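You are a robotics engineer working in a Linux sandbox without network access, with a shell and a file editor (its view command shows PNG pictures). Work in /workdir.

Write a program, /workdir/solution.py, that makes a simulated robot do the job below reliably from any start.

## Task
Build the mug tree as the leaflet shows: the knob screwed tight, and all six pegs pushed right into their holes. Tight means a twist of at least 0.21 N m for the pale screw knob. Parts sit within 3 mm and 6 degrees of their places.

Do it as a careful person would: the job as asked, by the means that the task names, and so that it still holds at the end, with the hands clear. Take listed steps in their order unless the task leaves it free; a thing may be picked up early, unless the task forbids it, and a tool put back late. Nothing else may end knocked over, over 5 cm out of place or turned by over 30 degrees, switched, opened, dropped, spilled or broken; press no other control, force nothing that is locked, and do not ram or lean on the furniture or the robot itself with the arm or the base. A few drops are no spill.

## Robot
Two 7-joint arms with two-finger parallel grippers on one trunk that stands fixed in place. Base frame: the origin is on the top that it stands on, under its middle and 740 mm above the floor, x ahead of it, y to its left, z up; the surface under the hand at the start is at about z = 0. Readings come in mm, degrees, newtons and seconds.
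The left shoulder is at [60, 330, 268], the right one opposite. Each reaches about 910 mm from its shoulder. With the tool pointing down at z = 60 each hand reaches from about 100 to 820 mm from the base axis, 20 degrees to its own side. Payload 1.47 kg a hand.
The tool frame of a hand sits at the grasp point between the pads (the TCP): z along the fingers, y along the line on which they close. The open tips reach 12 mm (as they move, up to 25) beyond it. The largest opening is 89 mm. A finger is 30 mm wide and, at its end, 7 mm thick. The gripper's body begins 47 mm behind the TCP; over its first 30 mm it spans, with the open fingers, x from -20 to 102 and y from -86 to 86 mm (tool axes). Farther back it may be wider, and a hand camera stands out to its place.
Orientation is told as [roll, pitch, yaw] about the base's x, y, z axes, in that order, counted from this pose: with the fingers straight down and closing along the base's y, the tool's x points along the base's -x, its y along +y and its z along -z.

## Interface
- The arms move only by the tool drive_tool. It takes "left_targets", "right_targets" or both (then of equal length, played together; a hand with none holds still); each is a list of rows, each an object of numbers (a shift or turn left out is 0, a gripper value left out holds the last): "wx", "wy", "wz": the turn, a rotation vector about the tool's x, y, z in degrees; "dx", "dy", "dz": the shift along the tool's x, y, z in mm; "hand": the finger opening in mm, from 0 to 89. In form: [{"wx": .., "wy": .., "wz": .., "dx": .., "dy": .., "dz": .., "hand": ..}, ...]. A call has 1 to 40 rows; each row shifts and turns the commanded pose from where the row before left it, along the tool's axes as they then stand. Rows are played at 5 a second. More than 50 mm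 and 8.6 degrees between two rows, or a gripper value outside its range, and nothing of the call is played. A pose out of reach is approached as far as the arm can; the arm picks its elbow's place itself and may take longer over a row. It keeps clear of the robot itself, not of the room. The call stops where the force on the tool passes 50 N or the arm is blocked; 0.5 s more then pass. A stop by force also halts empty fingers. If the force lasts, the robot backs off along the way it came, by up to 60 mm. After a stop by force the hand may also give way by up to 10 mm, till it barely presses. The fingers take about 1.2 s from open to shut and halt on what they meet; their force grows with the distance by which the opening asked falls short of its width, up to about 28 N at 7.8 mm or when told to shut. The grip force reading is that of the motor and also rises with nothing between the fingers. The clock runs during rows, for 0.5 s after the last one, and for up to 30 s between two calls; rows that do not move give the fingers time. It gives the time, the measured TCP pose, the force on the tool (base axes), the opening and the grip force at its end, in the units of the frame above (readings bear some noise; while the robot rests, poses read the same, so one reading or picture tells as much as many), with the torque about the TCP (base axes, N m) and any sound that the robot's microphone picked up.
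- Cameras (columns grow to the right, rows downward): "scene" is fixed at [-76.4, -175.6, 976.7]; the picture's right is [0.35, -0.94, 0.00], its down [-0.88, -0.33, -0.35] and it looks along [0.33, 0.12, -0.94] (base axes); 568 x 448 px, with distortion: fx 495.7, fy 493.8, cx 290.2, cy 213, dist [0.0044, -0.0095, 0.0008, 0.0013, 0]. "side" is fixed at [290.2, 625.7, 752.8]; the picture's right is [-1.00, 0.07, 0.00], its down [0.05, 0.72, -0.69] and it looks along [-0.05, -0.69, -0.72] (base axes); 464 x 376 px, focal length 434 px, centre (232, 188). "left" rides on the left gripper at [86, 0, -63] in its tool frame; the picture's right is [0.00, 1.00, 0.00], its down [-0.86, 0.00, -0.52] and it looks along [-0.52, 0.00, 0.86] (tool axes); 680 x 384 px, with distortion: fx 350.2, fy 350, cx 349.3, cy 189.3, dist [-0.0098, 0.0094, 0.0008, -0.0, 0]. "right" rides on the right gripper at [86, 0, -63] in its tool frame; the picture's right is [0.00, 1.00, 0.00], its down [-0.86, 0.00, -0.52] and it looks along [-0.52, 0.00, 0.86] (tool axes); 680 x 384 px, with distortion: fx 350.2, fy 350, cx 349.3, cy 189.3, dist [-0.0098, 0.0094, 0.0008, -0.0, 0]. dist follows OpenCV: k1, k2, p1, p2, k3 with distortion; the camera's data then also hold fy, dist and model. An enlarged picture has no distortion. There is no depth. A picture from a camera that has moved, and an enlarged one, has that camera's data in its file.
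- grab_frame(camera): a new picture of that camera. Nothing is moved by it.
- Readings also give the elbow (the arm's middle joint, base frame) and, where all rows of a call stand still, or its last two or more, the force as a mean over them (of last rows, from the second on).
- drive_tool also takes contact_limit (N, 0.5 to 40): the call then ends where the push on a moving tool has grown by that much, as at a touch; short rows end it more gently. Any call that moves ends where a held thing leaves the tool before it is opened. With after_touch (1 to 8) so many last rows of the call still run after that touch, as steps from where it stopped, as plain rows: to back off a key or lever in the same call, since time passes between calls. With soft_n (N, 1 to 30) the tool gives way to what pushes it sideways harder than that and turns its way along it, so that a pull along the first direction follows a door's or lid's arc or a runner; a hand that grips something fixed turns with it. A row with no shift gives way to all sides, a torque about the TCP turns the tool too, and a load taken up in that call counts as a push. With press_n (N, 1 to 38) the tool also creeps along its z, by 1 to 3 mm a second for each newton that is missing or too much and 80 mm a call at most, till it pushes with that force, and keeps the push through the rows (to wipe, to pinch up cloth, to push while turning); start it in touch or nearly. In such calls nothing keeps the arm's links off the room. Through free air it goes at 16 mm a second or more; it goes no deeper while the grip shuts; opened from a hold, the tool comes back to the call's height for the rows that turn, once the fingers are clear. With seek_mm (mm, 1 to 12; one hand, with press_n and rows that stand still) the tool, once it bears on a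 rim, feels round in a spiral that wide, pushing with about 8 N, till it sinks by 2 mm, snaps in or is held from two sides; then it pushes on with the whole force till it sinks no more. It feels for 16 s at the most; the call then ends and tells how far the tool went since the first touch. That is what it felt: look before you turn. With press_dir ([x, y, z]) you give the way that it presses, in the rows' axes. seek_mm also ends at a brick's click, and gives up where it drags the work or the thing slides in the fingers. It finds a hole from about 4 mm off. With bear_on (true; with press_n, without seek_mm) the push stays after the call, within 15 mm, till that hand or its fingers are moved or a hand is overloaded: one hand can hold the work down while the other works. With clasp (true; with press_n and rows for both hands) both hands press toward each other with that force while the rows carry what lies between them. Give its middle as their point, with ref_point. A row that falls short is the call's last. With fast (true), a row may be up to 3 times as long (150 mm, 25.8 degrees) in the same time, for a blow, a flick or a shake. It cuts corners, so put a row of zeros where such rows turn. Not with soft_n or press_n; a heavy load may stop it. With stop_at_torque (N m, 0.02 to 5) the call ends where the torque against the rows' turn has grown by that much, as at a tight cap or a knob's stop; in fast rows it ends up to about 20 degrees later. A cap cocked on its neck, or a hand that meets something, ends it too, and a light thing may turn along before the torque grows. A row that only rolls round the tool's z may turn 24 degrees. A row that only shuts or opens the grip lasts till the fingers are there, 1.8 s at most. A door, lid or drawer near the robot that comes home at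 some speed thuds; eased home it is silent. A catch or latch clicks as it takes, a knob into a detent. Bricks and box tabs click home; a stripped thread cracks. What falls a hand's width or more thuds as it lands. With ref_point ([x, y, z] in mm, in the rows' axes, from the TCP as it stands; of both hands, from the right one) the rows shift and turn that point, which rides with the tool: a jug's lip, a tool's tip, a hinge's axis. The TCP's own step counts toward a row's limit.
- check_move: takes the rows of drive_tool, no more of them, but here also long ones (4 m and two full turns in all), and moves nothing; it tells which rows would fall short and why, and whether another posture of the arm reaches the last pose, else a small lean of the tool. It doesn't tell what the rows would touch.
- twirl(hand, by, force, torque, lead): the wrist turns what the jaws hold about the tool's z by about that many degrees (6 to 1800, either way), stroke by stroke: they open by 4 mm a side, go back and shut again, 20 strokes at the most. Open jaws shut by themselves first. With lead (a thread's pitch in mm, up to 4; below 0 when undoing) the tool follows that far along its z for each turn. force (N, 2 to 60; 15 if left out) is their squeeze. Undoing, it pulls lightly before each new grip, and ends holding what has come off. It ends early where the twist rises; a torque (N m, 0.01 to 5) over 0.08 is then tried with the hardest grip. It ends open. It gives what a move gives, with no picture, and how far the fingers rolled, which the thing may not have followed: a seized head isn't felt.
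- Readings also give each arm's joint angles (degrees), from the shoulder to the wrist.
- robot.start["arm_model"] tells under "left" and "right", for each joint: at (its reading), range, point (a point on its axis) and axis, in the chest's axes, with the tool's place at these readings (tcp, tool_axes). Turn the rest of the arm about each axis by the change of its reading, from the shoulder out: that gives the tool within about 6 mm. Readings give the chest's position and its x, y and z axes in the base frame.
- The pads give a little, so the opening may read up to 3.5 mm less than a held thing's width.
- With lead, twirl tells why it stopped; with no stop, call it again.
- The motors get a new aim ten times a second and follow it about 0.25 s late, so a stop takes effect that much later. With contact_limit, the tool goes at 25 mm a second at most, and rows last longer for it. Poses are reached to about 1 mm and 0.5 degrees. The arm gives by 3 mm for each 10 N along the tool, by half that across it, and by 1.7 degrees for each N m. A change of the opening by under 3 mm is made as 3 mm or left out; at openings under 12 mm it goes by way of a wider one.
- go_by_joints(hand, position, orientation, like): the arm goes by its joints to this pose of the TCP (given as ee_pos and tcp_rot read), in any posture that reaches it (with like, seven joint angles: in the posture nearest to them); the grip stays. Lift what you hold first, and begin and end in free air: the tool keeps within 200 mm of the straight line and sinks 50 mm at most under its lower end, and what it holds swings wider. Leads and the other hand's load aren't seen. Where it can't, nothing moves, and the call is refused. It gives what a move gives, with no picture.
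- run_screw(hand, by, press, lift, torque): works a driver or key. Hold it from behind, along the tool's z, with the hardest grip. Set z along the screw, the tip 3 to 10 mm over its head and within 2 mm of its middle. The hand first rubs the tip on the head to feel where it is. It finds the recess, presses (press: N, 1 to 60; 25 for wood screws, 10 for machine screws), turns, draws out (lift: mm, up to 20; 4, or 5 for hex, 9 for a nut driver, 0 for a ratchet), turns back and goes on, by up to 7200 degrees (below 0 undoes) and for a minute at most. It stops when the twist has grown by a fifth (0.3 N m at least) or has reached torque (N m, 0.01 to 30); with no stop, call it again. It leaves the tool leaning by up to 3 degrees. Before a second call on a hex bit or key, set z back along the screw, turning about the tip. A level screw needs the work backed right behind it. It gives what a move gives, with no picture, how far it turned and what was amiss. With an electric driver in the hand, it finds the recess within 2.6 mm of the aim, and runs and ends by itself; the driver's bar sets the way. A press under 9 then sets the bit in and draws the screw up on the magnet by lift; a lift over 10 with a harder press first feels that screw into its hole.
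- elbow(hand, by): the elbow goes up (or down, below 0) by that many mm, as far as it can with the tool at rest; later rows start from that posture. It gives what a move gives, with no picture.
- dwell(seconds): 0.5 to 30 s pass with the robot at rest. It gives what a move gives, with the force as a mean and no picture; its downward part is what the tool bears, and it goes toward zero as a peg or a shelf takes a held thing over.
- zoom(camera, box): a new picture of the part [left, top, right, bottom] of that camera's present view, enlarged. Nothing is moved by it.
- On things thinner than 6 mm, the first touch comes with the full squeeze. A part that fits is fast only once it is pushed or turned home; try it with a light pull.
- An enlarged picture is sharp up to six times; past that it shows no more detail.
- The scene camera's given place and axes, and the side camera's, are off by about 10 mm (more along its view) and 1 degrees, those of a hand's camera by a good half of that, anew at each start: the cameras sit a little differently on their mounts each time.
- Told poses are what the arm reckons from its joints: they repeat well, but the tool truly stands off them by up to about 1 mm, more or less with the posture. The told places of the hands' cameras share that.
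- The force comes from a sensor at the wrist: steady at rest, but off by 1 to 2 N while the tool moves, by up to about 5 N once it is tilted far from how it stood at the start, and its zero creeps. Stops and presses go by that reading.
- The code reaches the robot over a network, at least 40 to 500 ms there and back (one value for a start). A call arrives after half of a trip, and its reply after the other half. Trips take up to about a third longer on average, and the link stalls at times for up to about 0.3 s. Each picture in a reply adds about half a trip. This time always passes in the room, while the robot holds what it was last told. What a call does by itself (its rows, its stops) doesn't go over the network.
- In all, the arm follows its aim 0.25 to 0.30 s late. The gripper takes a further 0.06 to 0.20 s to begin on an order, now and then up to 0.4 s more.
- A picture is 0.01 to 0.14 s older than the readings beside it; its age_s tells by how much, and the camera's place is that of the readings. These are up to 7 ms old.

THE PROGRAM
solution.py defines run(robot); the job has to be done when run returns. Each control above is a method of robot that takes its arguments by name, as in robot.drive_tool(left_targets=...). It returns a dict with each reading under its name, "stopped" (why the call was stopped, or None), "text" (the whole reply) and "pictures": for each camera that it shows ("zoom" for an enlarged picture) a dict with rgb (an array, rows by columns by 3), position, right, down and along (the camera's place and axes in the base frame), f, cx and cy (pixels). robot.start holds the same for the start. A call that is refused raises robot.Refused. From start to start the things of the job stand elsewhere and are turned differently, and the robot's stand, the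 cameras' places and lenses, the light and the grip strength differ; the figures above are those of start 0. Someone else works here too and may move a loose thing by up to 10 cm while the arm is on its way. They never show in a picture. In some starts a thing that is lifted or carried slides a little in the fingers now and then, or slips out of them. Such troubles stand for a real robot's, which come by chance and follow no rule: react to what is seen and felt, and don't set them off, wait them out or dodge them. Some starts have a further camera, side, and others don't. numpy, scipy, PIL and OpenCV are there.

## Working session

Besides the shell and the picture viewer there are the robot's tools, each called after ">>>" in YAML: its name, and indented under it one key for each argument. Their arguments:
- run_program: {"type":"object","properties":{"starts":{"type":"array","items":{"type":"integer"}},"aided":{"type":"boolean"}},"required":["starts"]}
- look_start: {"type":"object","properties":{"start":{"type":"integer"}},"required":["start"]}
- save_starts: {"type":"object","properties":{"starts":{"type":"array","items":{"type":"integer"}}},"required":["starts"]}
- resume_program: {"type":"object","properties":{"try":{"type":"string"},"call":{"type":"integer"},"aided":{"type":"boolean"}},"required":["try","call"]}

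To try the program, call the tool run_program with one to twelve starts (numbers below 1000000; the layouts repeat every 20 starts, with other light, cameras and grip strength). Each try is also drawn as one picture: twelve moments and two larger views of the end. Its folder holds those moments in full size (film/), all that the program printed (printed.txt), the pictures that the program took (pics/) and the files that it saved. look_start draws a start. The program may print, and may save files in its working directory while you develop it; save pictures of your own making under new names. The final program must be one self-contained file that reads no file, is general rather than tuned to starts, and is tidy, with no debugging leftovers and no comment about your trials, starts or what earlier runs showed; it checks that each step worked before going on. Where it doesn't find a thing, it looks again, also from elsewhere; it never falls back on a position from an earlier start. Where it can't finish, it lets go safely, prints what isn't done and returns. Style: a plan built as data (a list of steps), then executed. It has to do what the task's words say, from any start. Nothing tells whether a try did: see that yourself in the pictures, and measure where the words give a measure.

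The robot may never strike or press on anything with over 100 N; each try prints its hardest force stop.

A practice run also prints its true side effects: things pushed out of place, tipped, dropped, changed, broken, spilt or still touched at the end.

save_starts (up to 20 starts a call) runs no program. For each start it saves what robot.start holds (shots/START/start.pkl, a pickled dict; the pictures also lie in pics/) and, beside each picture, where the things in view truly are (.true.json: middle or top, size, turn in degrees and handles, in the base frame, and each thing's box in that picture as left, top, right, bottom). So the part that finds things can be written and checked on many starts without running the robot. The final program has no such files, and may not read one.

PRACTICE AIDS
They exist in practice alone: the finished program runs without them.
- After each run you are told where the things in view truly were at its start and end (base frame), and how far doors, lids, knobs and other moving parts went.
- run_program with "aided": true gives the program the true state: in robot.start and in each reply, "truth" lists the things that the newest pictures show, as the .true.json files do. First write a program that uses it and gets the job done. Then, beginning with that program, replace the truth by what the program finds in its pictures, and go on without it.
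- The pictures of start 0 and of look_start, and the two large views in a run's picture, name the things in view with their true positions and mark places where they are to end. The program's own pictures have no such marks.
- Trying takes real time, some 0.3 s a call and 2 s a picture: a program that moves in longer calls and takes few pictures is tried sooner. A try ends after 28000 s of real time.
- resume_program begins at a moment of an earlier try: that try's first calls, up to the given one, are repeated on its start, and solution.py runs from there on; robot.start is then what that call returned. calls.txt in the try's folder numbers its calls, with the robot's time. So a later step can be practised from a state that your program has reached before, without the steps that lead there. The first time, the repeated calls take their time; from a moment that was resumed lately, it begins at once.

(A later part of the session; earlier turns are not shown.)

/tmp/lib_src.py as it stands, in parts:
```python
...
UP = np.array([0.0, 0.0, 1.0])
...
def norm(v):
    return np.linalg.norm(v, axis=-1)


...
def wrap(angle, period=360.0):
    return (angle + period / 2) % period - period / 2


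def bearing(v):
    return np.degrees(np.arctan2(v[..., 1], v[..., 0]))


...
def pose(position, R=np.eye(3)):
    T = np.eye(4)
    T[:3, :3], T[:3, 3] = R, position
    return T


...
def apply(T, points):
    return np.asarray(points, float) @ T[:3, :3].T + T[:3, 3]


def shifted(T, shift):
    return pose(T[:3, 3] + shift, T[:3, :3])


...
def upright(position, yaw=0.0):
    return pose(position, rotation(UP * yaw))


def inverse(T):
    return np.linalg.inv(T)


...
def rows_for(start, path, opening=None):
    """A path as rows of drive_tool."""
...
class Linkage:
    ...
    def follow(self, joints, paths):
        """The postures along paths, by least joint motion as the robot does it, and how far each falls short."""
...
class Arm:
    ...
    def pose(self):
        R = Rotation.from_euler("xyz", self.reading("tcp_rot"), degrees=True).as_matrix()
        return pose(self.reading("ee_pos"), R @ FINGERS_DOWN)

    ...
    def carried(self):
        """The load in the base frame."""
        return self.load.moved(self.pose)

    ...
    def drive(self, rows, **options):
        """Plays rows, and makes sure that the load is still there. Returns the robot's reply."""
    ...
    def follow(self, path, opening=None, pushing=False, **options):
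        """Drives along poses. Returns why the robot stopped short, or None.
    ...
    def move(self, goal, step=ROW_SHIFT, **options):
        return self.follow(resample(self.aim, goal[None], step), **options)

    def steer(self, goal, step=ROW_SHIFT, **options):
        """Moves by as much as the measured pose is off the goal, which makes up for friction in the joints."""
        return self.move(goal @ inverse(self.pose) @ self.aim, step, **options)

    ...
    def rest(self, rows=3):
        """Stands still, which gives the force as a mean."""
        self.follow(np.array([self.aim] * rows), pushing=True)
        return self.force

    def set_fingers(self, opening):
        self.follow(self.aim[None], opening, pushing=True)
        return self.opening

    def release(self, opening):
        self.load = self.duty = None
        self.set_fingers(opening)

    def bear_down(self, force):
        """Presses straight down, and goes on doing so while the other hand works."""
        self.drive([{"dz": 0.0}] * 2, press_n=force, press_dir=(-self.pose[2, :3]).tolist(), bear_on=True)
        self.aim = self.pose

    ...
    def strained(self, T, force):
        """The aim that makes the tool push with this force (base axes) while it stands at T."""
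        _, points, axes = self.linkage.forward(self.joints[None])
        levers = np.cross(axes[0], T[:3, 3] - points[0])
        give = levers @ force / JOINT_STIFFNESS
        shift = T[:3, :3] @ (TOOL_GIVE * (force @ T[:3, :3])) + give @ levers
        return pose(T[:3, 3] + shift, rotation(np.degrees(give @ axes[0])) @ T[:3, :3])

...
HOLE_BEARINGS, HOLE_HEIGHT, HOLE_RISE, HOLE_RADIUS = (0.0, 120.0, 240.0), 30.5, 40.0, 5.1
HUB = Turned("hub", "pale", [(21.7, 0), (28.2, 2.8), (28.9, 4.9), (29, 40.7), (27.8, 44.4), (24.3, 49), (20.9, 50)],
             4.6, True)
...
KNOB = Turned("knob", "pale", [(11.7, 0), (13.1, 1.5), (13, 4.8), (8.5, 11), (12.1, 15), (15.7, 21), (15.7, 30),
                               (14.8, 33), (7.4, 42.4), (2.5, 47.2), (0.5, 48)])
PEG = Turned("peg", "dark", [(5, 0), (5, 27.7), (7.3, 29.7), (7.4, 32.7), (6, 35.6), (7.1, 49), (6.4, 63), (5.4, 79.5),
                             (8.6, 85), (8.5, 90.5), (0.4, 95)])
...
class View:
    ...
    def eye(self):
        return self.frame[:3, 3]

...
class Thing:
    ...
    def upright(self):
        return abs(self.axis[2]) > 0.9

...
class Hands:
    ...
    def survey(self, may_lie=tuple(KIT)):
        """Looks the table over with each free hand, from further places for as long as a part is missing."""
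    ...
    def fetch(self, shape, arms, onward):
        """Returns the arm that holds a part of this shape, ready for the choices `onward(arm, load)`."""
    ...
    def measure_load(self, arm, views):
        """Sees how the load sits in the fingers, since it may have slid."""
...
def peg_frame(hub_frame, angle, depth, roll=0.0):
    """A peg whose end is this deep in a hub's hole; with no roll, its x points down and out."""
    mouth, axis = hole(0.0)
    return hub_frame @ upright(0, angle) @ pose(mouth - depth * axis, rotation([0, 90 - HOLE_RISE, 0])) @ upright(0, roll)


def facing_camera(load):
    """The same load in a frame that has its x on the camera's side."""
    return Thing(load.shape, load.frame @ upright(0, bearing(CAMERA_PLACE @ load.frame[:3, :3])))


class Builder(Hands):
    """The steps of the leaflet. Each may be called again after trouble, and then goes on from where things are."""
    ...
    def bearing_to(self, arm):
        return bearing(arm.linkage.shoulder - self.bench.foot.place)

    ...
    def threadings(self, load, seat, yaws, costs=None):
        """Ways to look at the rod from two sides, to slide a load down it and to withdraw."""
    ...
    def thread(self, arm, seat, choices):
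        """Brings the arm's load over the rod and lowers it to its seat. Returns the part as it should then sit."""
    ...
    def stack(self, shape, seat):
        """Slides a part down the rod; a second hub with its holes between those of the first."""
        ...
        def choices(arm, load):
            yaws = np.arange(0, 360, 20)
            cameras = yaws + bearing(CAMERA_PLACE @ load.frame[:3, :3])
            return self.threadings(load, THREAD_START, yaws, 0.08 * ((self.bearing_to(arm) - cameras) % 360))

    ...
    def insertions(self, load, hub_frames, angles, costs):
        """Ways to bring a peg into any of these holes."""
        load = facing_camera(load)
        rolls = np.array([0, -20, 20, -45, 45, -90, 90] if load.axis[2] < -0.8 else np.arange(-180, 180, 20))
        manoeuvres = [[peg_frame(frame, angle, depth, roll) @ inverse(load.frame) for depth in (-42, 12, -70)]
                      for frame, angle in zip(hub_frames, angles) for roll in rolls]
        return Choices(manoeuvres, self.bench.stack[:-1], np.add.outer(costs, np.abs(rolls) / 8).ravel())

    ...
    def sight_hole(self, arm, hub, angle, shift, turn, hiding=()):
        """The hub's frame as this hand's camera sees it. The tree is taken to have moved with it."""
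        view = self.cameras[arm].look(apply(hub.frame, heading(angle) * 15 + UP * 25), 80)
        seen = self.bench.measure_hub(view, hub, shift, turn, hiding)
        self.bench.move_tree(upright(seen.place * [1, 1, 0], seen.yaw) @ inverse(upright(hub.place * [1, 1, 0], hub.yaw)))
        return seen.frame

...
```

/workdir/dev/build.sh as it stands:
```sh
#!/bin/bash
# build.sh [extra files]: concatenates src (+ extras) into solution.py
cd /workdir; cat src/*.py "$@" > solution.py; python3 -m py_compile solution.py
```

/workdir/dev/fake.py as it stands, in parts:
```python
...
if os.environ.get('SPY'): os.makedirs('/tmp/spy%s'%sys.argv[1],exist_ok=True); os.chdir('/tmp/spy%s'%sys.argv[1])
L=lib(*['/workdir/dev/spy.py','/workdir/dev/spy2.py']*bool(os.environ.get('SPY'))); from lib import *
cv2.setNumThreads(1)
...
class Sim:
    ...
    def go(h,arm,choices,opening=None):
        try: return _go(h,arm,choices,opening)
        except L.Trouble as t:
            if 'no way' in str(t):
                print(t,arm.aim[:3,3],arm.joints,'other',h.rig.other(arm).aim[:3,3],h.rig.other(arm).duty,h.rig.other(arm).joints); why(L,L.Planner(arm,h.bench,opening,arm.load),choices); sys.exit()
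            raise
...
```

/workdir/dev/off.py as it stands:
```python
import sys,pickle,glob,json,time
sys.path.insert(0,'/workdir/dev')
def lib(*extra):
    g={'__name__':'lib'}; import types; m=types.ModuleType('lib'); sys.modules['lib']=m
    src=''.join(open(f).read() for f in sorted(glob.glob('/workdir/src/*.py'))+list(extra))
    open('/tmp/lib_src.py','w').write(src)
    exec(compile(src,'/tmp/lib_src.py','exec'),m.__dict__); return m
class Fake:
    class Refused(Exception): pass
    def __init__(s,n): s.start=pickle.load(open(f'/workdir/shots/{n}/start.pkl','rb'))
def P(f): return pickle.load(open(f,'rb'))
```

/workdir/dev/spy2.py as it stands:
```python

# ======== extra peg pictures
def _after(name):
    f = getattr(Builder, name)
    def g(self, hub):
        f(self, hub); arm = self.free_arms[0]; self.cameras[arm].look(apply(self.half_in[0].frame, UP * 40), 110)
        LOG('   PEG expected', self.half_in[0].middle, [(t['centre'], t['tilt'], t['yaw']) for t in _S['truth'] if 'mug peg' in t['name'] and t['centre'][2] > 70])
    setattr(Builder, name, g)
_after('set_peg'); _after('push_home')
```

View /workdir/dev/m.png

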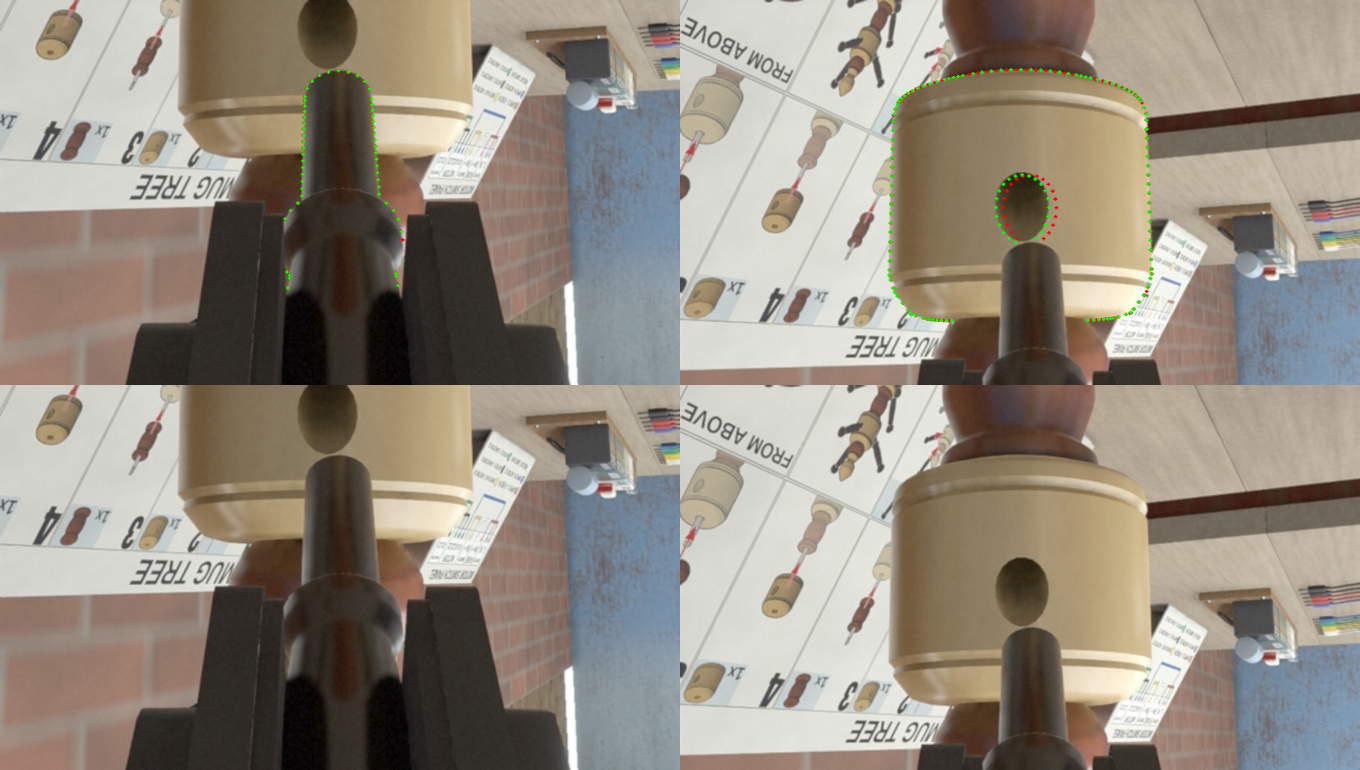

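```bash
cd /workdir && cat > dev/x8.py <<'E'

# ======== experiment: peg entry
HOLE_RISE = 38.0; HOLE_HEIGHT = 30.2
def poly(points, step=1.5):
    out = []
    for a, b in zip(np.array(points, float), np.array(points[1:], float)):
        n = int(np.ceil(norm(b - a) / step)); out += [a + (b - a) * k / n for k in range(1, n + 1)]
    return out
STRAT = {
 'straight': [(-7, 0, 0), (13, 0, 0)],
 'scoop': [(-7, -3, 0), (-3, -2.8, 0), (-1, 0, 0), (.5, 1.5, 0), (6, 1, 0), (13, 0, 0)],
 'wiggle': [(-7, -3, 0), (-2.5, -2.8, 0), (-1, 1.5, 0), (-.5, 1.5, 1.8), (0.5, 1.5, -1.8), (1.5, 1.5, 0), (6, 1, 0), (13, 0, 0)],
 'helix': [(-7, -2, 0), (-1, -2, 0)] + [(-1 + k / 2.5, -1.7 * np.cos(k * np.pi / 4), 1.7 * np.sin(k * np.pi / 4)) for k in range(1, 15)] + [(7, 0, 0), (13, 0, 0)]}
def experiment(robot):
    b = Builder(robot); _S['b'] = b; bench = b.bench; left, right = b.rig.arms
    b.survey((KNOB,))
    yaws = b.bearing_to(right) + np.array([-20, 0, 20, 100, 120, 140, 220, 240, 260])
    def onward(arm, load):
        ok = [y for y in yaws if abs(wrap(y + bearing(apply(inverse(load.frame), [0, 0, -200])) - b.bearing_to(right) - 180)) < 45]
        return b.threadings(load, 98, ok)
    b.fetch(HUB, [left], onward); hub = b.thread(left, 98, onward(left, left.load)); bench.stack.append(hub)
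    left.load = None; left.duty = 'holding'; left.bear_down(8)
    angle = min(HOLE_BEARINGS, key=lambda a: abs(wrap(hub.yaw + a - b.bearing_to(right))))
    def ins(load):
        c = b.insertions(load, [hub.frame], [angle], [0]); c.close_to = [hub]; return c
    arm = b.fetch(PEG, [right], lambda _, load: ins(load))
    arm.load = facing_camera(arm.load); choices = ins(arm.load)
    start = choices.manoeuvres[b.go(arm, choices)][0] @ arm.load.frame
    roll = bearing((inverse(peg_frame(hub.frame, angle, 0)) @ start)[:3, 0]); print('roll', roll)
    def sight(shift, turn):
        b.measure_load(arm, [b.cameras[arm].look(apply(arm.carried.frame, UP * 22), 50)])
        return peg_frame(b.sight_hole(arm, hub, angle, shift, turn, [arm.carried]), angle, 0)
    def at(mouth, d, up, side): return mouth @ pose([-up, side, -d]) @ upright(0, roll) @ inverse(arm.load.frame)
    def tip(mouth): p = apply(inverse(mouth), arm.carried.place); return np.array([-p[2], -p[0], p[1]])
    mouth = sight(8, 20); arm.steer(at(mouth, -16, 0, 0), 10)
    for up, side in [(0, 0), (0, 1.2), (0, -1.2), (1.5, 0), (-1.5, 0), (1.2, 1.2), (-1.2, -1.2), (-1.2, 1.2), (1.2, -1.2)]:
        for name, pts in STRAT.items():
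            mouth = sight(2, 3); off = np.array([0, up, side])
            arm.steer(at(mouth, *(pts[0] + off)), 10); t0 = tip(mouth) - pts[0]
            fix = inverse(arm.pose) @ arm.aim * 0 + np.eye(4)
            base = arm.aim @ inverse(at(mouth, *(pts[0] + off)))
            stop = arm.follow(np.array([base @ at(mouth, *(p + off)) for p in poly(pts)]), contact_limit=9, pushing=True)
            t1 = tip(mouth); F = arm.force @ mouth[:3, :3]
            print(f'{name:9s} off{off[1:]} start{t0[1:]} end{t1} F{F} load{arm.load.place}', 'IN' if t1[0] > 9 else 'caught', flush=True)
            arm.move(shifted(arm.aim, mouth[:3, 2] * (16 + t1[0])), 8)
    # force against depth
    for _ in range(4):
        mouth = sight(2, 3); pts = STRAT['wiggle']; arm.steer(at(mouth, *pts[0]), 10)
        base = arm.aim @ inverse(at(mouth, *pts[0]))
        arm.follow(np.array([base @ at(mouth, *p) for p in poly(pts)]), contact_limit=9, pushing=True)
        if tip(mouth)[0] > 9: break
        arm.move(shifted(arm.aim, mouth[:3, 2] * (16 + tip(mouth)[0])), 8)
    ax = mouth[:3, 2]
    def step(d, tag):
        r = arm.drive(rows_for(arm.aim, np.array([shifted(arm.aim, -ax * d)] * 4))); arm.aim = shifted(arm.aim, -ax * d)
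        F = arm.force @ mouth[:3, :3]; print(tag, tip(mouth), F, 'holder', left.pose[:3, 3], 'SOUND' * ('sound' in r['text'] or 'click' in r['text']), flush=True); return F[2]
    def look(tag):
        b.cameras[arm].look(apply(mouth, UP * 15), 70); print(tag, [(t['name'], t['centre'], t['tilt']) for t in _S['truth'] if t['centre'][2] > 90 and 'leaf' not in t['name']])
    def pull(tag):
        for _ in range(8):
            if step(-1.2, tag) < -7: break
    for _ in range(16):
        if step(1.2, 'push') > 8: break
    look('after 8 N'); pull('pull')
    for _ in range(18):
        if step(1.2, 'push') > 15: break
    look('after 15 N'); pull('pull')
    for _ in range(14):
        if step(1.2, 'push') > 5: break
    grasp, load = arm.pose, arm.load
    for force in (24, 36):
        arm.release(30); arm.move(shifted(arm.aim, ax * 68), 20); arm.set_fingers(0)
        arm.move(shifted(arm.aim, -ax * 30), 2, contact_limit=4); touch = arm.aim; print('touch', apply(inverse(mouth), arm.pose[:3, 3]))
        arm.move(arm.strained(touch, -ax * force), 1.5, pushing=True); arm.rest(); print('pressed', apply(inverse(mouth), arm.pose[:3, 3]), arm.force @ mouth[:3, :3], _S['last']['text'][-200:])
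        arm.move(touch, 3, pushing=True); arm.move(shifted(arm.aim, ax * 8)); arm.set_fingers(30); look(f'after {force} N')
        arm.steer(grasp, 15, contact_limit=5); arm.set_fingers(0); arm.load = load
        pull('pull')
        for _ in range(12):
            if step(1.2, 'push') > 4: break
    arm.release(30); arm.move(shifted(arm.aim, ax * 68), 20)
def run(robot):
    try: experiment(robot)
    finally: _pickle.dump(_S['fits'], open('fits.pkl', 'wb')); print('real %.0f' % (_time.time() - _S['t0']), _S['clock'])
E
sed -i "s#L=lib(\*\['/workdir/dev/spy.py','/workdir/dev/spy2.py'\]\*bool(os.environ.get('SPY')))#L=lib(*['/workdir/dev/spy.py',os.environ.get('X','/workdir/dev/spy2.py')]*bool(os.environ.get('SPY')))#" dev/fake.py
for n in 1 3 15 10; do SPY=1 X=/workdir/dev/x8.py timeout 40 python3 dev/fake.py $n 2>&1 | head -6 | cut -c1-200; done
```

```text
== layout 1 
roll 1.2032053164749206e-14
straight  off[ 0  0] start[ 0. -0.] end[13.   0.  -0.1] F[ 0.  0.  0.] load[-16.6   0.   62.3] IN
scoop     off[ 0  0] start[ 0.   0.1] end[ 12.9   0.    0.1] F[ 0.  0.  0.] load[-16.6   0.   62.3] IN
wiggle    off[ 0  0] start[ 0.1 -0. ] end[13. -0. -0.] F[ 0.  0.  0.] load[-16.6   0.   62.3] IN
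helix     off[ 0  0] start[-0.  -0.1] end[13.   0.  -0.1] F[ 0.  0.  0.] load[-16.6   0.   62.2] IN
== layout 3 
roll -2.347066253093098e-15
straight  off[ 0  0] start[ 0.1 -0.1] end[13.   0.1 -0.1] F[ 0.  0.  0.] load[-16.8  -0.   62.5] IN
scoop     off[ 0  0] start[ 0.1  0.1] end[ 13.1   0.1   0.1] F[ 0.  0.  0.] load[-16.8  -0.   62.5] IN
wiggle    off[ 0  0] start[ 0.1  0. ] end[ 13.    0.1   0.1] F[ 0.  0.  0.] load[-16.8  -0.   62.5] IN
helix     off[ 0  0] start[-0.1 -0. ] end[13.  -0.2  0. ] F[ 0.  0.  0.] load[-16.8  -0.   62.5] IN
== layout 15 
   SHORT right [ 39.3 -36.1  52.1 168.1 107.2 -11.8 104.1] [[ 8.7]]
roll 19.999999999999993
straight  off[ 0  0] start[-0.1  0.1] end[13.  -0.1  0.1] F[ 0.  0.  0.] load[ 0.  -0.  65.4] IN
scoop     off[ 0  0] start[ 0.  -0.1] end[13.   0.  -0.2] F[ 0.  0.  0.] load[  0.1   0.   65.3] IN
wiggle    off[ 0  0] start[ 0.   0.1] end[ 12.9   0.    0.1] F[ 0.  0.  0.] load[  0.1   0.   65.3] IN
== layout 10 
roll -2.2500261916699463e-15
straight  off[ 0  0] start[ 0. -0.] end[13.  -0.   0.1] F[ 0.  0.  0.] load[-0.1  0.  65.5] IN
scoop     off[ 0  0] start[-0.  0.] end[13.  -0.1  0.1] F[ 0.  0.  0.] load[-0.1  0.  65.5] IN
wiggle    off[ 0  0] start[ 0. -0.] end[13. -0. -0.] F[ 0.  0.  0.] load[-0.1  0.  65.5] IN
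helix     off[ 0  0] start[-0.  0.] end[13. -0. -0.] F[ 0.  0.  0.] load[-0.1  0.  65.5] IN
```

```bash
cd /workdir && echo 0 5 12 19 2 8 | tr ' ' '\n' | xargs -P2 -I{} sh -c 'SPY=1 X=/workdir/dev/x8.py timeout 25 python3 dev/fake.py {} 2>&1 | head -3 | cut -c1-200 | tr "\n" " "; echo'
```

```text
== layout 5  roll 2.7696459658259077e-15 straight  off[ 0  0] start[ 0.  -0.1] end[13.   0.1 -0. ] F[ 0.  0.  0.] load[ 0.  -0.  65.4] IN 
== layout 0  roll -3.349648362645531e-14 straight  off[ 0  0] start[ 0.   0.1] end[13.  -0.   0.1] F[ 0.  0.  0.] load[-16.8  -0.   62.5] IN 
== layout 19  roll 45.00000000000001 straight  off[ 0  0] start[ 0.1  0.1] end[ 13.    0.1   0.1] F[ 0.  0.  0.] load[-16.7  -0.   62.4] IN 

== layout 8  roll 1.603882953994246e-14 straight  off[ 0  0] start[ 0. -0.] end[ 13.   0.   0.] F[ 0.  0.  0.] load[-0.  -0.  65.5] IN 
== layout 2  roll 6.486035040638313e-15 straight  off[ 0  0] start[ 0.  0.] end[13. -0.  0.] F[ 0.  0.  0.] load[-16.8   0.   62.5] IN 
```

```bash
cd /workdir && dev/build.sh dev/spy.py dev/x8.py && (for n in 0 11 7 14 16 10; do WHY=1 python3 dev/fake.py $n > /tmp/why_$n.txt 2>&1; done &) ; sleep 1
```

```text
(no output)
```

>>> run_program:
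  starts: [5,8,10,15]
  aided: true

```text
start 5: the program crashed; ended at 557 s after 312 calls; force stops 0; side effects: tree hub is still touched; picture: runs/018_start5/film.png
truly, at the start (base frame, mm): mug tree foot middle [291.0, 52.0, 141.0], turned -101.0 degrees; pale peg hub middle [438.0, 333.0, 25.0], turned 162.0 degrees; dark mug peg middle [344.0, -147.0, 56.0], turned 64.0 degrees; dark mug peg middle [323.0, -190.0, 56.0], turned 64.0 degrees; dark mug peg middle [302.0, -233.0, 56.0], turned 64.0 degrees; pale peg hub middle [352.0, 277.0, 25.0], turned -99.0 degrees; dark mug peg middle [387.0, -169.0, 56.0], turned 64.0 degrees; dark mug peg middle [366.0, -212.0, 56.0], turned 64.0 degrees; dark mug peg middle [345.0, -255.0, 56.0], turned 64.0 degrees; long red spacer middle [386.0, 193.0, 26.0], turned -114.0 degrees; short red collar middle [209.0, 413.0, 10.0], turned 154.0 degrees; pale screw knob middle [451.0, 30.0, 16.0], turned 142.0 degrees; peg block middle [344.0, -201.0, 14.0], turned -116.0 degrees; mug tree leaflet middle [638.0, 365.0, 133.0], turned -83.0 degrees; round mallet middle [645.0, -490.0, 120.0], turned 90.0 degrees
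truly, at the end (base frame, mm): mug tree foot middle [294.0, 54.0, 141.0], turned -100.0 degrees; pale peg hub middle [294.0, 54.0, 123.0], turned 121.0 degrees; dark mug peg middle [195.0, -25.0, 8.0], turned 106.0 degrees; dark mug peg middle [323.0, -190.0, 56.0], turned 64.0 degrees; dark mug peg middle [302.0, -233.0, 56.0], turned 64.0 degrees; pale peg hub middle [352.0, 277.0, 25.0], turned -99.0 degrees; dark mug peg middle [387.0, -169.0, 56.0], turned 64.0 degrees; dark mug peg middle [366.0, -212.0, 56.0], turned 64.0 degrees; dark mug peg middle [345.0, -255.0, 56.0], turned 64.0 degrees; long red spacer middle [386.0, 193.0, 26.0], turned -114.0 degrees; short red collar middle [209.0, 413.0, 10.0], turned 154.0 degrees; pale screw knob middle [451.0, 30.0, 16.0], turned 142.0 degrees; peg block middle [344.0, -201.0, 14.0], turned -116.0 degrees
296.3   56.5  132.2] 
push [36.1 -2.7  0.3] [ 4.2 -1.2  8.5] holder [ 296.6   57.1  132. ] 
push [37.1 -2.7  0.4] [ 4.7 -0.7  9.1] holder [ 296.9   57.6  132. ] 
push [37.2 -2.6  0.4] [ 4.1 -1.4 12.8] holder [ 297.    57.6  132. ] 
push [38.1 -1.8  0.5] [ 3.2 -1.5 16.3] holder [ 297.6   58.3  132.1] 
after 15 N [('mug tree foot', [295.0, 56.0, 141.0], 0), ('pale peg hub', [295.0, 56.0, 123.0], 0), ('dark mug peg', [281.0, 22.0, 141.0], 16)]
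pull [38.2 -1.8  0.3] [ 3.1 -0.2  8.5] holder [ 297.6   58.4  132.1] 
pull [38.2 -1.8  0.3] [ 3.2 -0.4  8.5] holder [ 297.6   58.4  132.1] 
pull [37.8 -2.   0.1] [ 3.4 -0.   3.3] holder [ 297.3   58.1  132.1] 
pull [36.6 -1.3 -0.2] [ 3.1 -1.1  1.3] holder [ 297.2   57.9  132.1] 
pull [36.3 -1.2 -0.4] [ 2.8 -0.5  1.1] holder [ 297.2   57.9  132.1] 
pull [35.   0.1 -0.7] [ 0.8 -1.  -0. ] holder [ 296.8   57.5  132. ] 
pull [33.7  0.4 -0.1] [ 0.1 -1.4 -0.4] holder [ 296.6   56.9  131.8] 
pull [32.4  0.3 -0.6] [ 0.3 -1.7 -0.5] holder [ 296.6   56.8  131.8] 
push [33.7 -0.1 -0. ] [ 0.2 -1.6 -0.2] holder [ 296.6   56.8  131.8] 
push [34.1 -0.6 -0.6] [ 1.5 -0.8  2. ] holder [ 296.6   56.8  131.8] 
push [34.7 -1.1 -0.3] [ 2.  -1.1  3.4] holder [ 296.6   56.8  131.8] 
push [35.3 -1.7 -0.3] [ 2.8 -0.9  5.4] holder [ 296.7   56.8  131.8] 
touch [-2.2  0.6 68.5]
pressed [-1.7 -0.4 61.9] [ 0.5 -1.3  0. ] _elbow: [-89.0, -361.8, 524.0]
right joints allow a turn about the tool's z of: [150.0, -20.0]
chest position: [-0.1, 0.2, 267.9]
chest axes: [[1.0, 0.0, 0.0001], [0.0, 1.0, 0.0], [-0.0001, 0.0, 1.0]]
after 24 N [('mug tree foot', [294.0, 54.0, 141.0], 0), ('pale peg hub', [294.0, 54.0, 123.0], 0)]
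real 2455 556.8
Traceback (most recent call last):
  File "solution.py", line 2189, in run
    try: experiment(robot)
         ~~~~~~~~~~^^^^^^^
  File "solution.py", line 2184, in experiment
    pull('pull')
    ~~~~^^^^^^^^
  File "solution.py", line 2168, in pull
    if step(-1.2, tag) < -7: break
       ~~~~^^^^^^^^^^^
  File "solution.py", line 2162, in step
    r = arm.drive(rows_for(arm.aim, np.array([shifted(arm.aim, -ax * d)] * 4))); arm.aim = shifted(arm.aim, -ax * d)
  File "solution.py", line 305, in drive
    raise Lost(f"the {name} slipped out of the fingers")
<run_path>.Lost: the peg slipped out of the fingers

start 8: the program crashed; ended at 464 s after 313 calls; force stops 0; side effects: tree hub is still touched; picture: runs/018_start8/film.png
truly, at the start (base frame, mm): mug tree foot middle [383.0, 57.0, 141.0], turned -93.0 degrees; pale peg hub middle [291.0, 262.0, 25.0], turned -71.0 degrees; dark mug peg middle [337.0, -131.0, 56.0], turned 54.0 degrees; dark mug peg middle [309.0, -170.0, 56.0], turned 54.0 degrees; dark mug peg middle [281.0, -209.0, 56.0], turned 54.0 degrees; pale peg hub middle [187.0, -24.0, 25.0], turned -44.0 degrees; dark mug peg middle [376.0, -159.0, 56.0], turned 54.0 degrees; dark mug peg middle [348.0, -198.0, 56.0], turned 54.0 degrees; dark mug peg middle [320.0, -237.0, 56.0], turned 54.0 degrees; long red spacer middle [448.0, 186.0, 26.0], turned -88.0 degrees; short red collar middle [367.0, 332.0, 10.0], turned 8.0 degrees; pale screw knob middle [459.0, -79.0, 16.0], turned 177.0 degrees; peg block middle [329.0, -184.0, 14.0], turned -126.0 degrees; mug tree leaflet middle [629.0, 404.0, 133.0], turned -86.0 degrees
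truly, at the end (base frame, mm): mug tree foot middle [386.0, 59.0, 141.0], turned -92.0 degrees; pale peg hub middle [386.0, 59.0, 123.0], turned -29.0 degrees; dark mug peg middle [337.0, -131.0, 56.0], turned 54.0 degrees; dark mug peg middle [309.0, -170.0, 56.0], turned 54.0 degrees; dark mug peg middle [281.0, -209.0, 56.0], turned 54.0 degrees; pale peg hub middle [187.0, -24.0, 25.0], turned -44.0 degrees; dark mug peg middle [308.0, 15.0, 20.0], turned 126.0 degrees; dark mug peg middle [348.0, -198.0, 56.0], turned 54.0 degrees; dark mug peg middle [320.0, -237.0, 56.0], turned 54.0 degrees; long red spacer middle [448.0, 186.0, 26.0], turned -88.0 degrees; short red collar middle [367.0, 332.0, 10.0], turned 8.0 degrees; pale screw knob middle [459.0, -79.0, 16.0], turned 177.0 degrees; peg block middle [329.0, -184.0, 14.0], turned -126.0 degrees; mug tree leaflet middle [629.0, 404.0, 133.0], turned -86.0 degrees
8.9   61.   131.9] 
push [35.2  0.9 -1.6] [-1.9 -1.  12.6] holder [ 389.4   61.4  131.8] 
push [35.6  1.3 -1.5] [-2.6 -0.6 14.7] holder [ 389.5   61.5  131.8] 
push [36.4  2.  -1.4] [-1.8 -0.3 16.4] holder [ 390.6   62.5  131.5] 
after 15 N [('mug tree foot', [387.0, 59.0, 141.0], 0), ('pale peg hub', [387.0, 59.0, 123.0], 0), ('dark mug peg', [355.0, 41.0, 138.0], 5)]
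pull [36.4  2.  -1.6] [-2.5 -0.1 13.5] holder [ 390.6   62.5  131.5] 
pull [36.3  2.  -1.5] [-2.7 -1.5  9.1] holder [ 390.6   62.5  131.5] 
pull [36.2  1.8 -1.3] [-2.4 -1.2  4.8] holder [ 390.5   62.4  131.5] 
pull [36.   0.1 -0.5] [-2.4 -1.1  2.2] holder [ 390.1   62.2  131.5] 
pull [35.3 -0.3 -0.9] [-1.7 -1.7  0.3] holder [ 390.1   62.1  131.5] 
pull [34.1 -0.2 -1.3] [-2.1 -1.8  0.4] holder [ 390.1   62.1  131.5] 
pull [32.9  0.4 -0.5] [-1.8 -1.9  0.4] holder [ 390.1   62.1  131.5] 
pull [31.7  0.6 -0.8] [-1.4 -1.9  0.5] holder [ 390.1   62.1  131.5] 
push [33.3  0.3 -0.3] [-1.6 -2.1  0.8] holder [ 390.1   62.1  131.5] 
push [34.2 -0.5 -1.1] [-2.  -1.7  0.5] holder [ 390.1   62.1  131.5] 
push [35.   0.1 -0.9] [-1.9 -1.9  0.4] holder [ 390.1   62.1  131.5] 
push [36.   0.1 -0.8] [-2.  -1.5  3.2] holder [ 389.9   62.1  131.4] 
push [36.1  0.2 -0.8] [-2.  -0.7  5.4] holder [ 389.9   62.1  131.4] 
touch [ 1.9 -1.2 66.4]
pressed [  2.1   1.   59. ] [-1.9 -2.2  1. ] _elbow: [36.1, -338.0, 565.1]
right joints allow a turn about the tool's z of: [220.0, -210.0]
chest position: [-0.1, 0.1, 267.9]
chest axes: [[1.0, 0.0, 0.0001], [0.0, 1.0, 0.0], [-0.0001, 0.0, 1.0]]
after 24 N [('mug tree foot', [386.0, 59.0, 141.0], 0), ('pale peg hub', [386.0, 59.0, 123.0], 0)]
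real 2169 464.1
Traceback (most recent call last):
  File "solution.py", line 2189, in run
    try: experiment(robot)
         ~~~~~~~~~~^^^^^^^
  File "solution.py", line 2184, in experiment
    pull('pull')
    ~~~~^^^^^^^^
  File "solution.py", line 2168, in pull
    if step(-1.2, tag) < -7: break
       ~~~~^^^^^^^^^^^
  File "solution.py", line 2162, in step
    r = arm.drive(rows_for(arm.aim, np.array([shifted(arm.aim, -ax * d)] * 4))); arm.aim = shifted(arm.aim, -ax * d)
  File "solution.py", line 305, in drive
    raise Lost(f"the {name} slipped out of the fingers")
<run_path>.Lost: the peg slipped out of the fingers

start 10: the program crashed; ended at 36 s after 27 calls; force stops 0; side effects: none; picture: runs/018_start10/film.png
truly, at the start (base frame, mm): mug tree foot middle [355.0, 28.0, 141.0], turned -14.0 degrees; pale peg hub middle [257.0, 364.0, 25.0], turned 30.0 degrees; dark mug peg middle [399.0, -156.0, 56.0], turned 101.0 degrees; dark mug peg middle [408.0, -203.0, 56.0], turned 101.0 degrees; dark mug peg middle [417.0, -250.0, 56.0], turned 101.0 degrees; pale peg hub middle [176.0, 153.0, 25.0], turned -148.0 degrees; dark mug peg middle [446.0, -147.0, 56.0], turned 101.0 degrees; dark mug peg middle [455.0, -194.0, 56.0], turned 101.0 degrees; dark mug peg middle [464.0, -241.0, 56.0], turned 101.0 degrees; long red spacer middle [262.0, 240.0, 26.0], turned -138.0 degrees; short red collar middle [427.0, 260.0, 10.0], turned -15.0 degrees; pale screw knob middle [529.0, 19.0, 16.0], turned -64.0 degrees; peg block middle [432.0, -199.0, 14.0], turned -79.0 degrees; mug tree leaflet middle [669.0, 300.0, 133.0], turned -78.0 degrees; round mallet middle [645.0, -490.0, 120.0], turned 90.0 degrees
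truly, at the end (base frame, mm): mug tree foot middle [355.0, 28.0, 141.0], turned -14.0 degrees; pale peg hub middle [257.0, 364.0, 25.0], turned 30.0 degrees; dark mug peg middle [399.0, -156.0, 56.0], turned 101.0 degrees; dark mug peg middle [408.0, -203.0, 56.0], turned 101.0 degrees; dark mug peg middle [417.0, -250.0, 56.0], turned 101.0 degrees; pale peg hub middle [139.0, 83.0, 25.0], turned -149.0 degrees; dark mug peg middle [446.0, -147.0, 56.0], turned 101.0 degrees; dark mug peg middle [455.0, -194.0, 56.0], turned 101.0 degrees; dark mug peg middle [464.0, -241.0, 56.0], turned 101.0 degrees; long red spacer middle [262.0, 240.0, 26.0], turned -138.0 degrees; short red collar middle [427.0, 260.0, 10.0], turned -15.0 degrees; pale screw knob middle [529.0, 19.0, 16.0], turned -64.0 degrees; peg block middle [432.0, -199.0, 14.0], turned -79.0 degrees
real 93 35.3
Traceback (most recent call last):
  File "solution.py", line 2189, in run
    try: experiment(robot)
         ~~~~~~~~~~^^^^^^^
  File "solution.py", line 2128, in experiment
    b.fetch(HUB, [left], onward); hub = b.thread(left, 98, onward(left, left.load)); bench.stack.append(hub)
    ~~~~~~~^^^^^^^^^^^^^^^^^^^^^
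  File "solution.py", line 1570, in fetch
    if not (self.take_any(standing_up, arms, [GRIPS[shape].lean], onward)
            ~~~~~~~~~~~~~^^^^^^^^^^^^^^^^^^^^^^^^^^^^^^^^^^^^^^^^^^^^^^^^
  File "solution.py", line 1533, in take_any
    self.take(arm, thing, grasp)
    ~~~~~~~~~^^^^^^^^^^^^^^^^^^^
  File "solution.py", line 1541, in take
    grasp = self.bench.confirm(camera.look(), thing, 9) @ grasp
            ~~~~~~~~~~~~~~~~~~^^^^^^^^^^^^^^^^^^^^^^^^^
  File "solution.py", line 1355, in confirm
    raise Lost(f"the {thing.shape.name} is not where it was")
<run_path>.Lost: the hub is not where it was

start 15: the program crashed; ended at 82 s after 59 calls; force stops 0; side effects: tree hub is still touched; tree peg is still touched; picture: runs/018_start15/film.png
truly, at the start (base frame, mm): mug tree foot middle [357.0, 8.0, 141.0], turned -87.0 degrees; pale peg hub middle [194.0, -1.0, 25.0], turned -111.0 degrees; dark mug peg middle [239.0, -127.0, 56.0], turned 89.0 degrees; dark mug peg middle [238.0, -175.0, 56.0], turned 89.0 degrees; dark mug peg middle [238.0, -223.0, 56.0], turned 89.0 degrees; pale peg hub middle [408.0, 190.0, 25.0], turned 50.0 degrees; dark mug peg middle [287.0, -128.0, 56.0], turned 89.0 degrees; dark mug peg middle [286.0, -176.0, 56.0], turned 89.0 degrees; dark mug peg middle [286.0, -224.0, 56.0], turned 89.0 degrees; long red spacer middle [237.0, 214.0, 26.0], turned -103.0 degrees; short red collar middle [288.0, 299.0, 10.0], turned -164.0 degrees; pale screw knob middle [543.0, -69.0, 24.0], turned 55.0 degrees; peg block middle [262.0, -175.0, 14.0], turned -91.0 degrees; mug tree leaflet middle [642.0, 235.0, 133.0], turned -83.0 degrees
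truly, at the end (base frame, mm): mug tree foot middle [357.0, 9.0, 141.0], turned -87.0 degrees; pale peg hub middle [194.0, -1.0, 25.0], turned -111.0 degrees; dark mug peg middle [239.0, -127.0, 56.0], turned 89.0 degrees; dark mug peg middle [238.0, -175.0, 56.0], turned 89.0 degrees; dark mug peg middle [238.0, -223.0, 56.0], turned 89.0 degrees; pale peg hub middle [358.0, 9.0, 123.0], turned 109.0 degrees; dark mug peg middle [319.0, -432.0, 393.0], turned 134.0 degrees; dark mug peg middle [286.0, -176.0, 56.0], turned 89.0 degrees; dark mug peg middle [286.0, -224.0, 56.0], turned 89.0 degrees; long red spacer middle [237.0, 214.0, 26.0], turned -103.0 degrees; short red collar middle [288.0, 299.0, 10.0], turned -164.0 degrees; pale screw knob middle [543.0, -69.0, 24.0], turned 55.0 degrees; peg block middle [262.0, -175.0, 14.0], turned -91.0 degrees; mug tree leaflet middle [642.0, 235.0, 133.0], turned -83.0 degrees
real 311 81.7
Traceback (most recent call last):
  File "solution.py", line 2189, in run
    try: experiment(robot)
         ~~~~~~~~~~^^^^^^^
  File "solution.py", line 2135, in experiment
    start = choices.manoeuvres[b.go(arm, choices)][0] @ arm.load.frame
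                               ~~~~^^^^^^^^^^^^^^
  File "solution.py", line 1469, in go
    raise NoWay(f"the {arm.side} arm finds no way")
<run_path>.NoWay: the right arm finds no way
```

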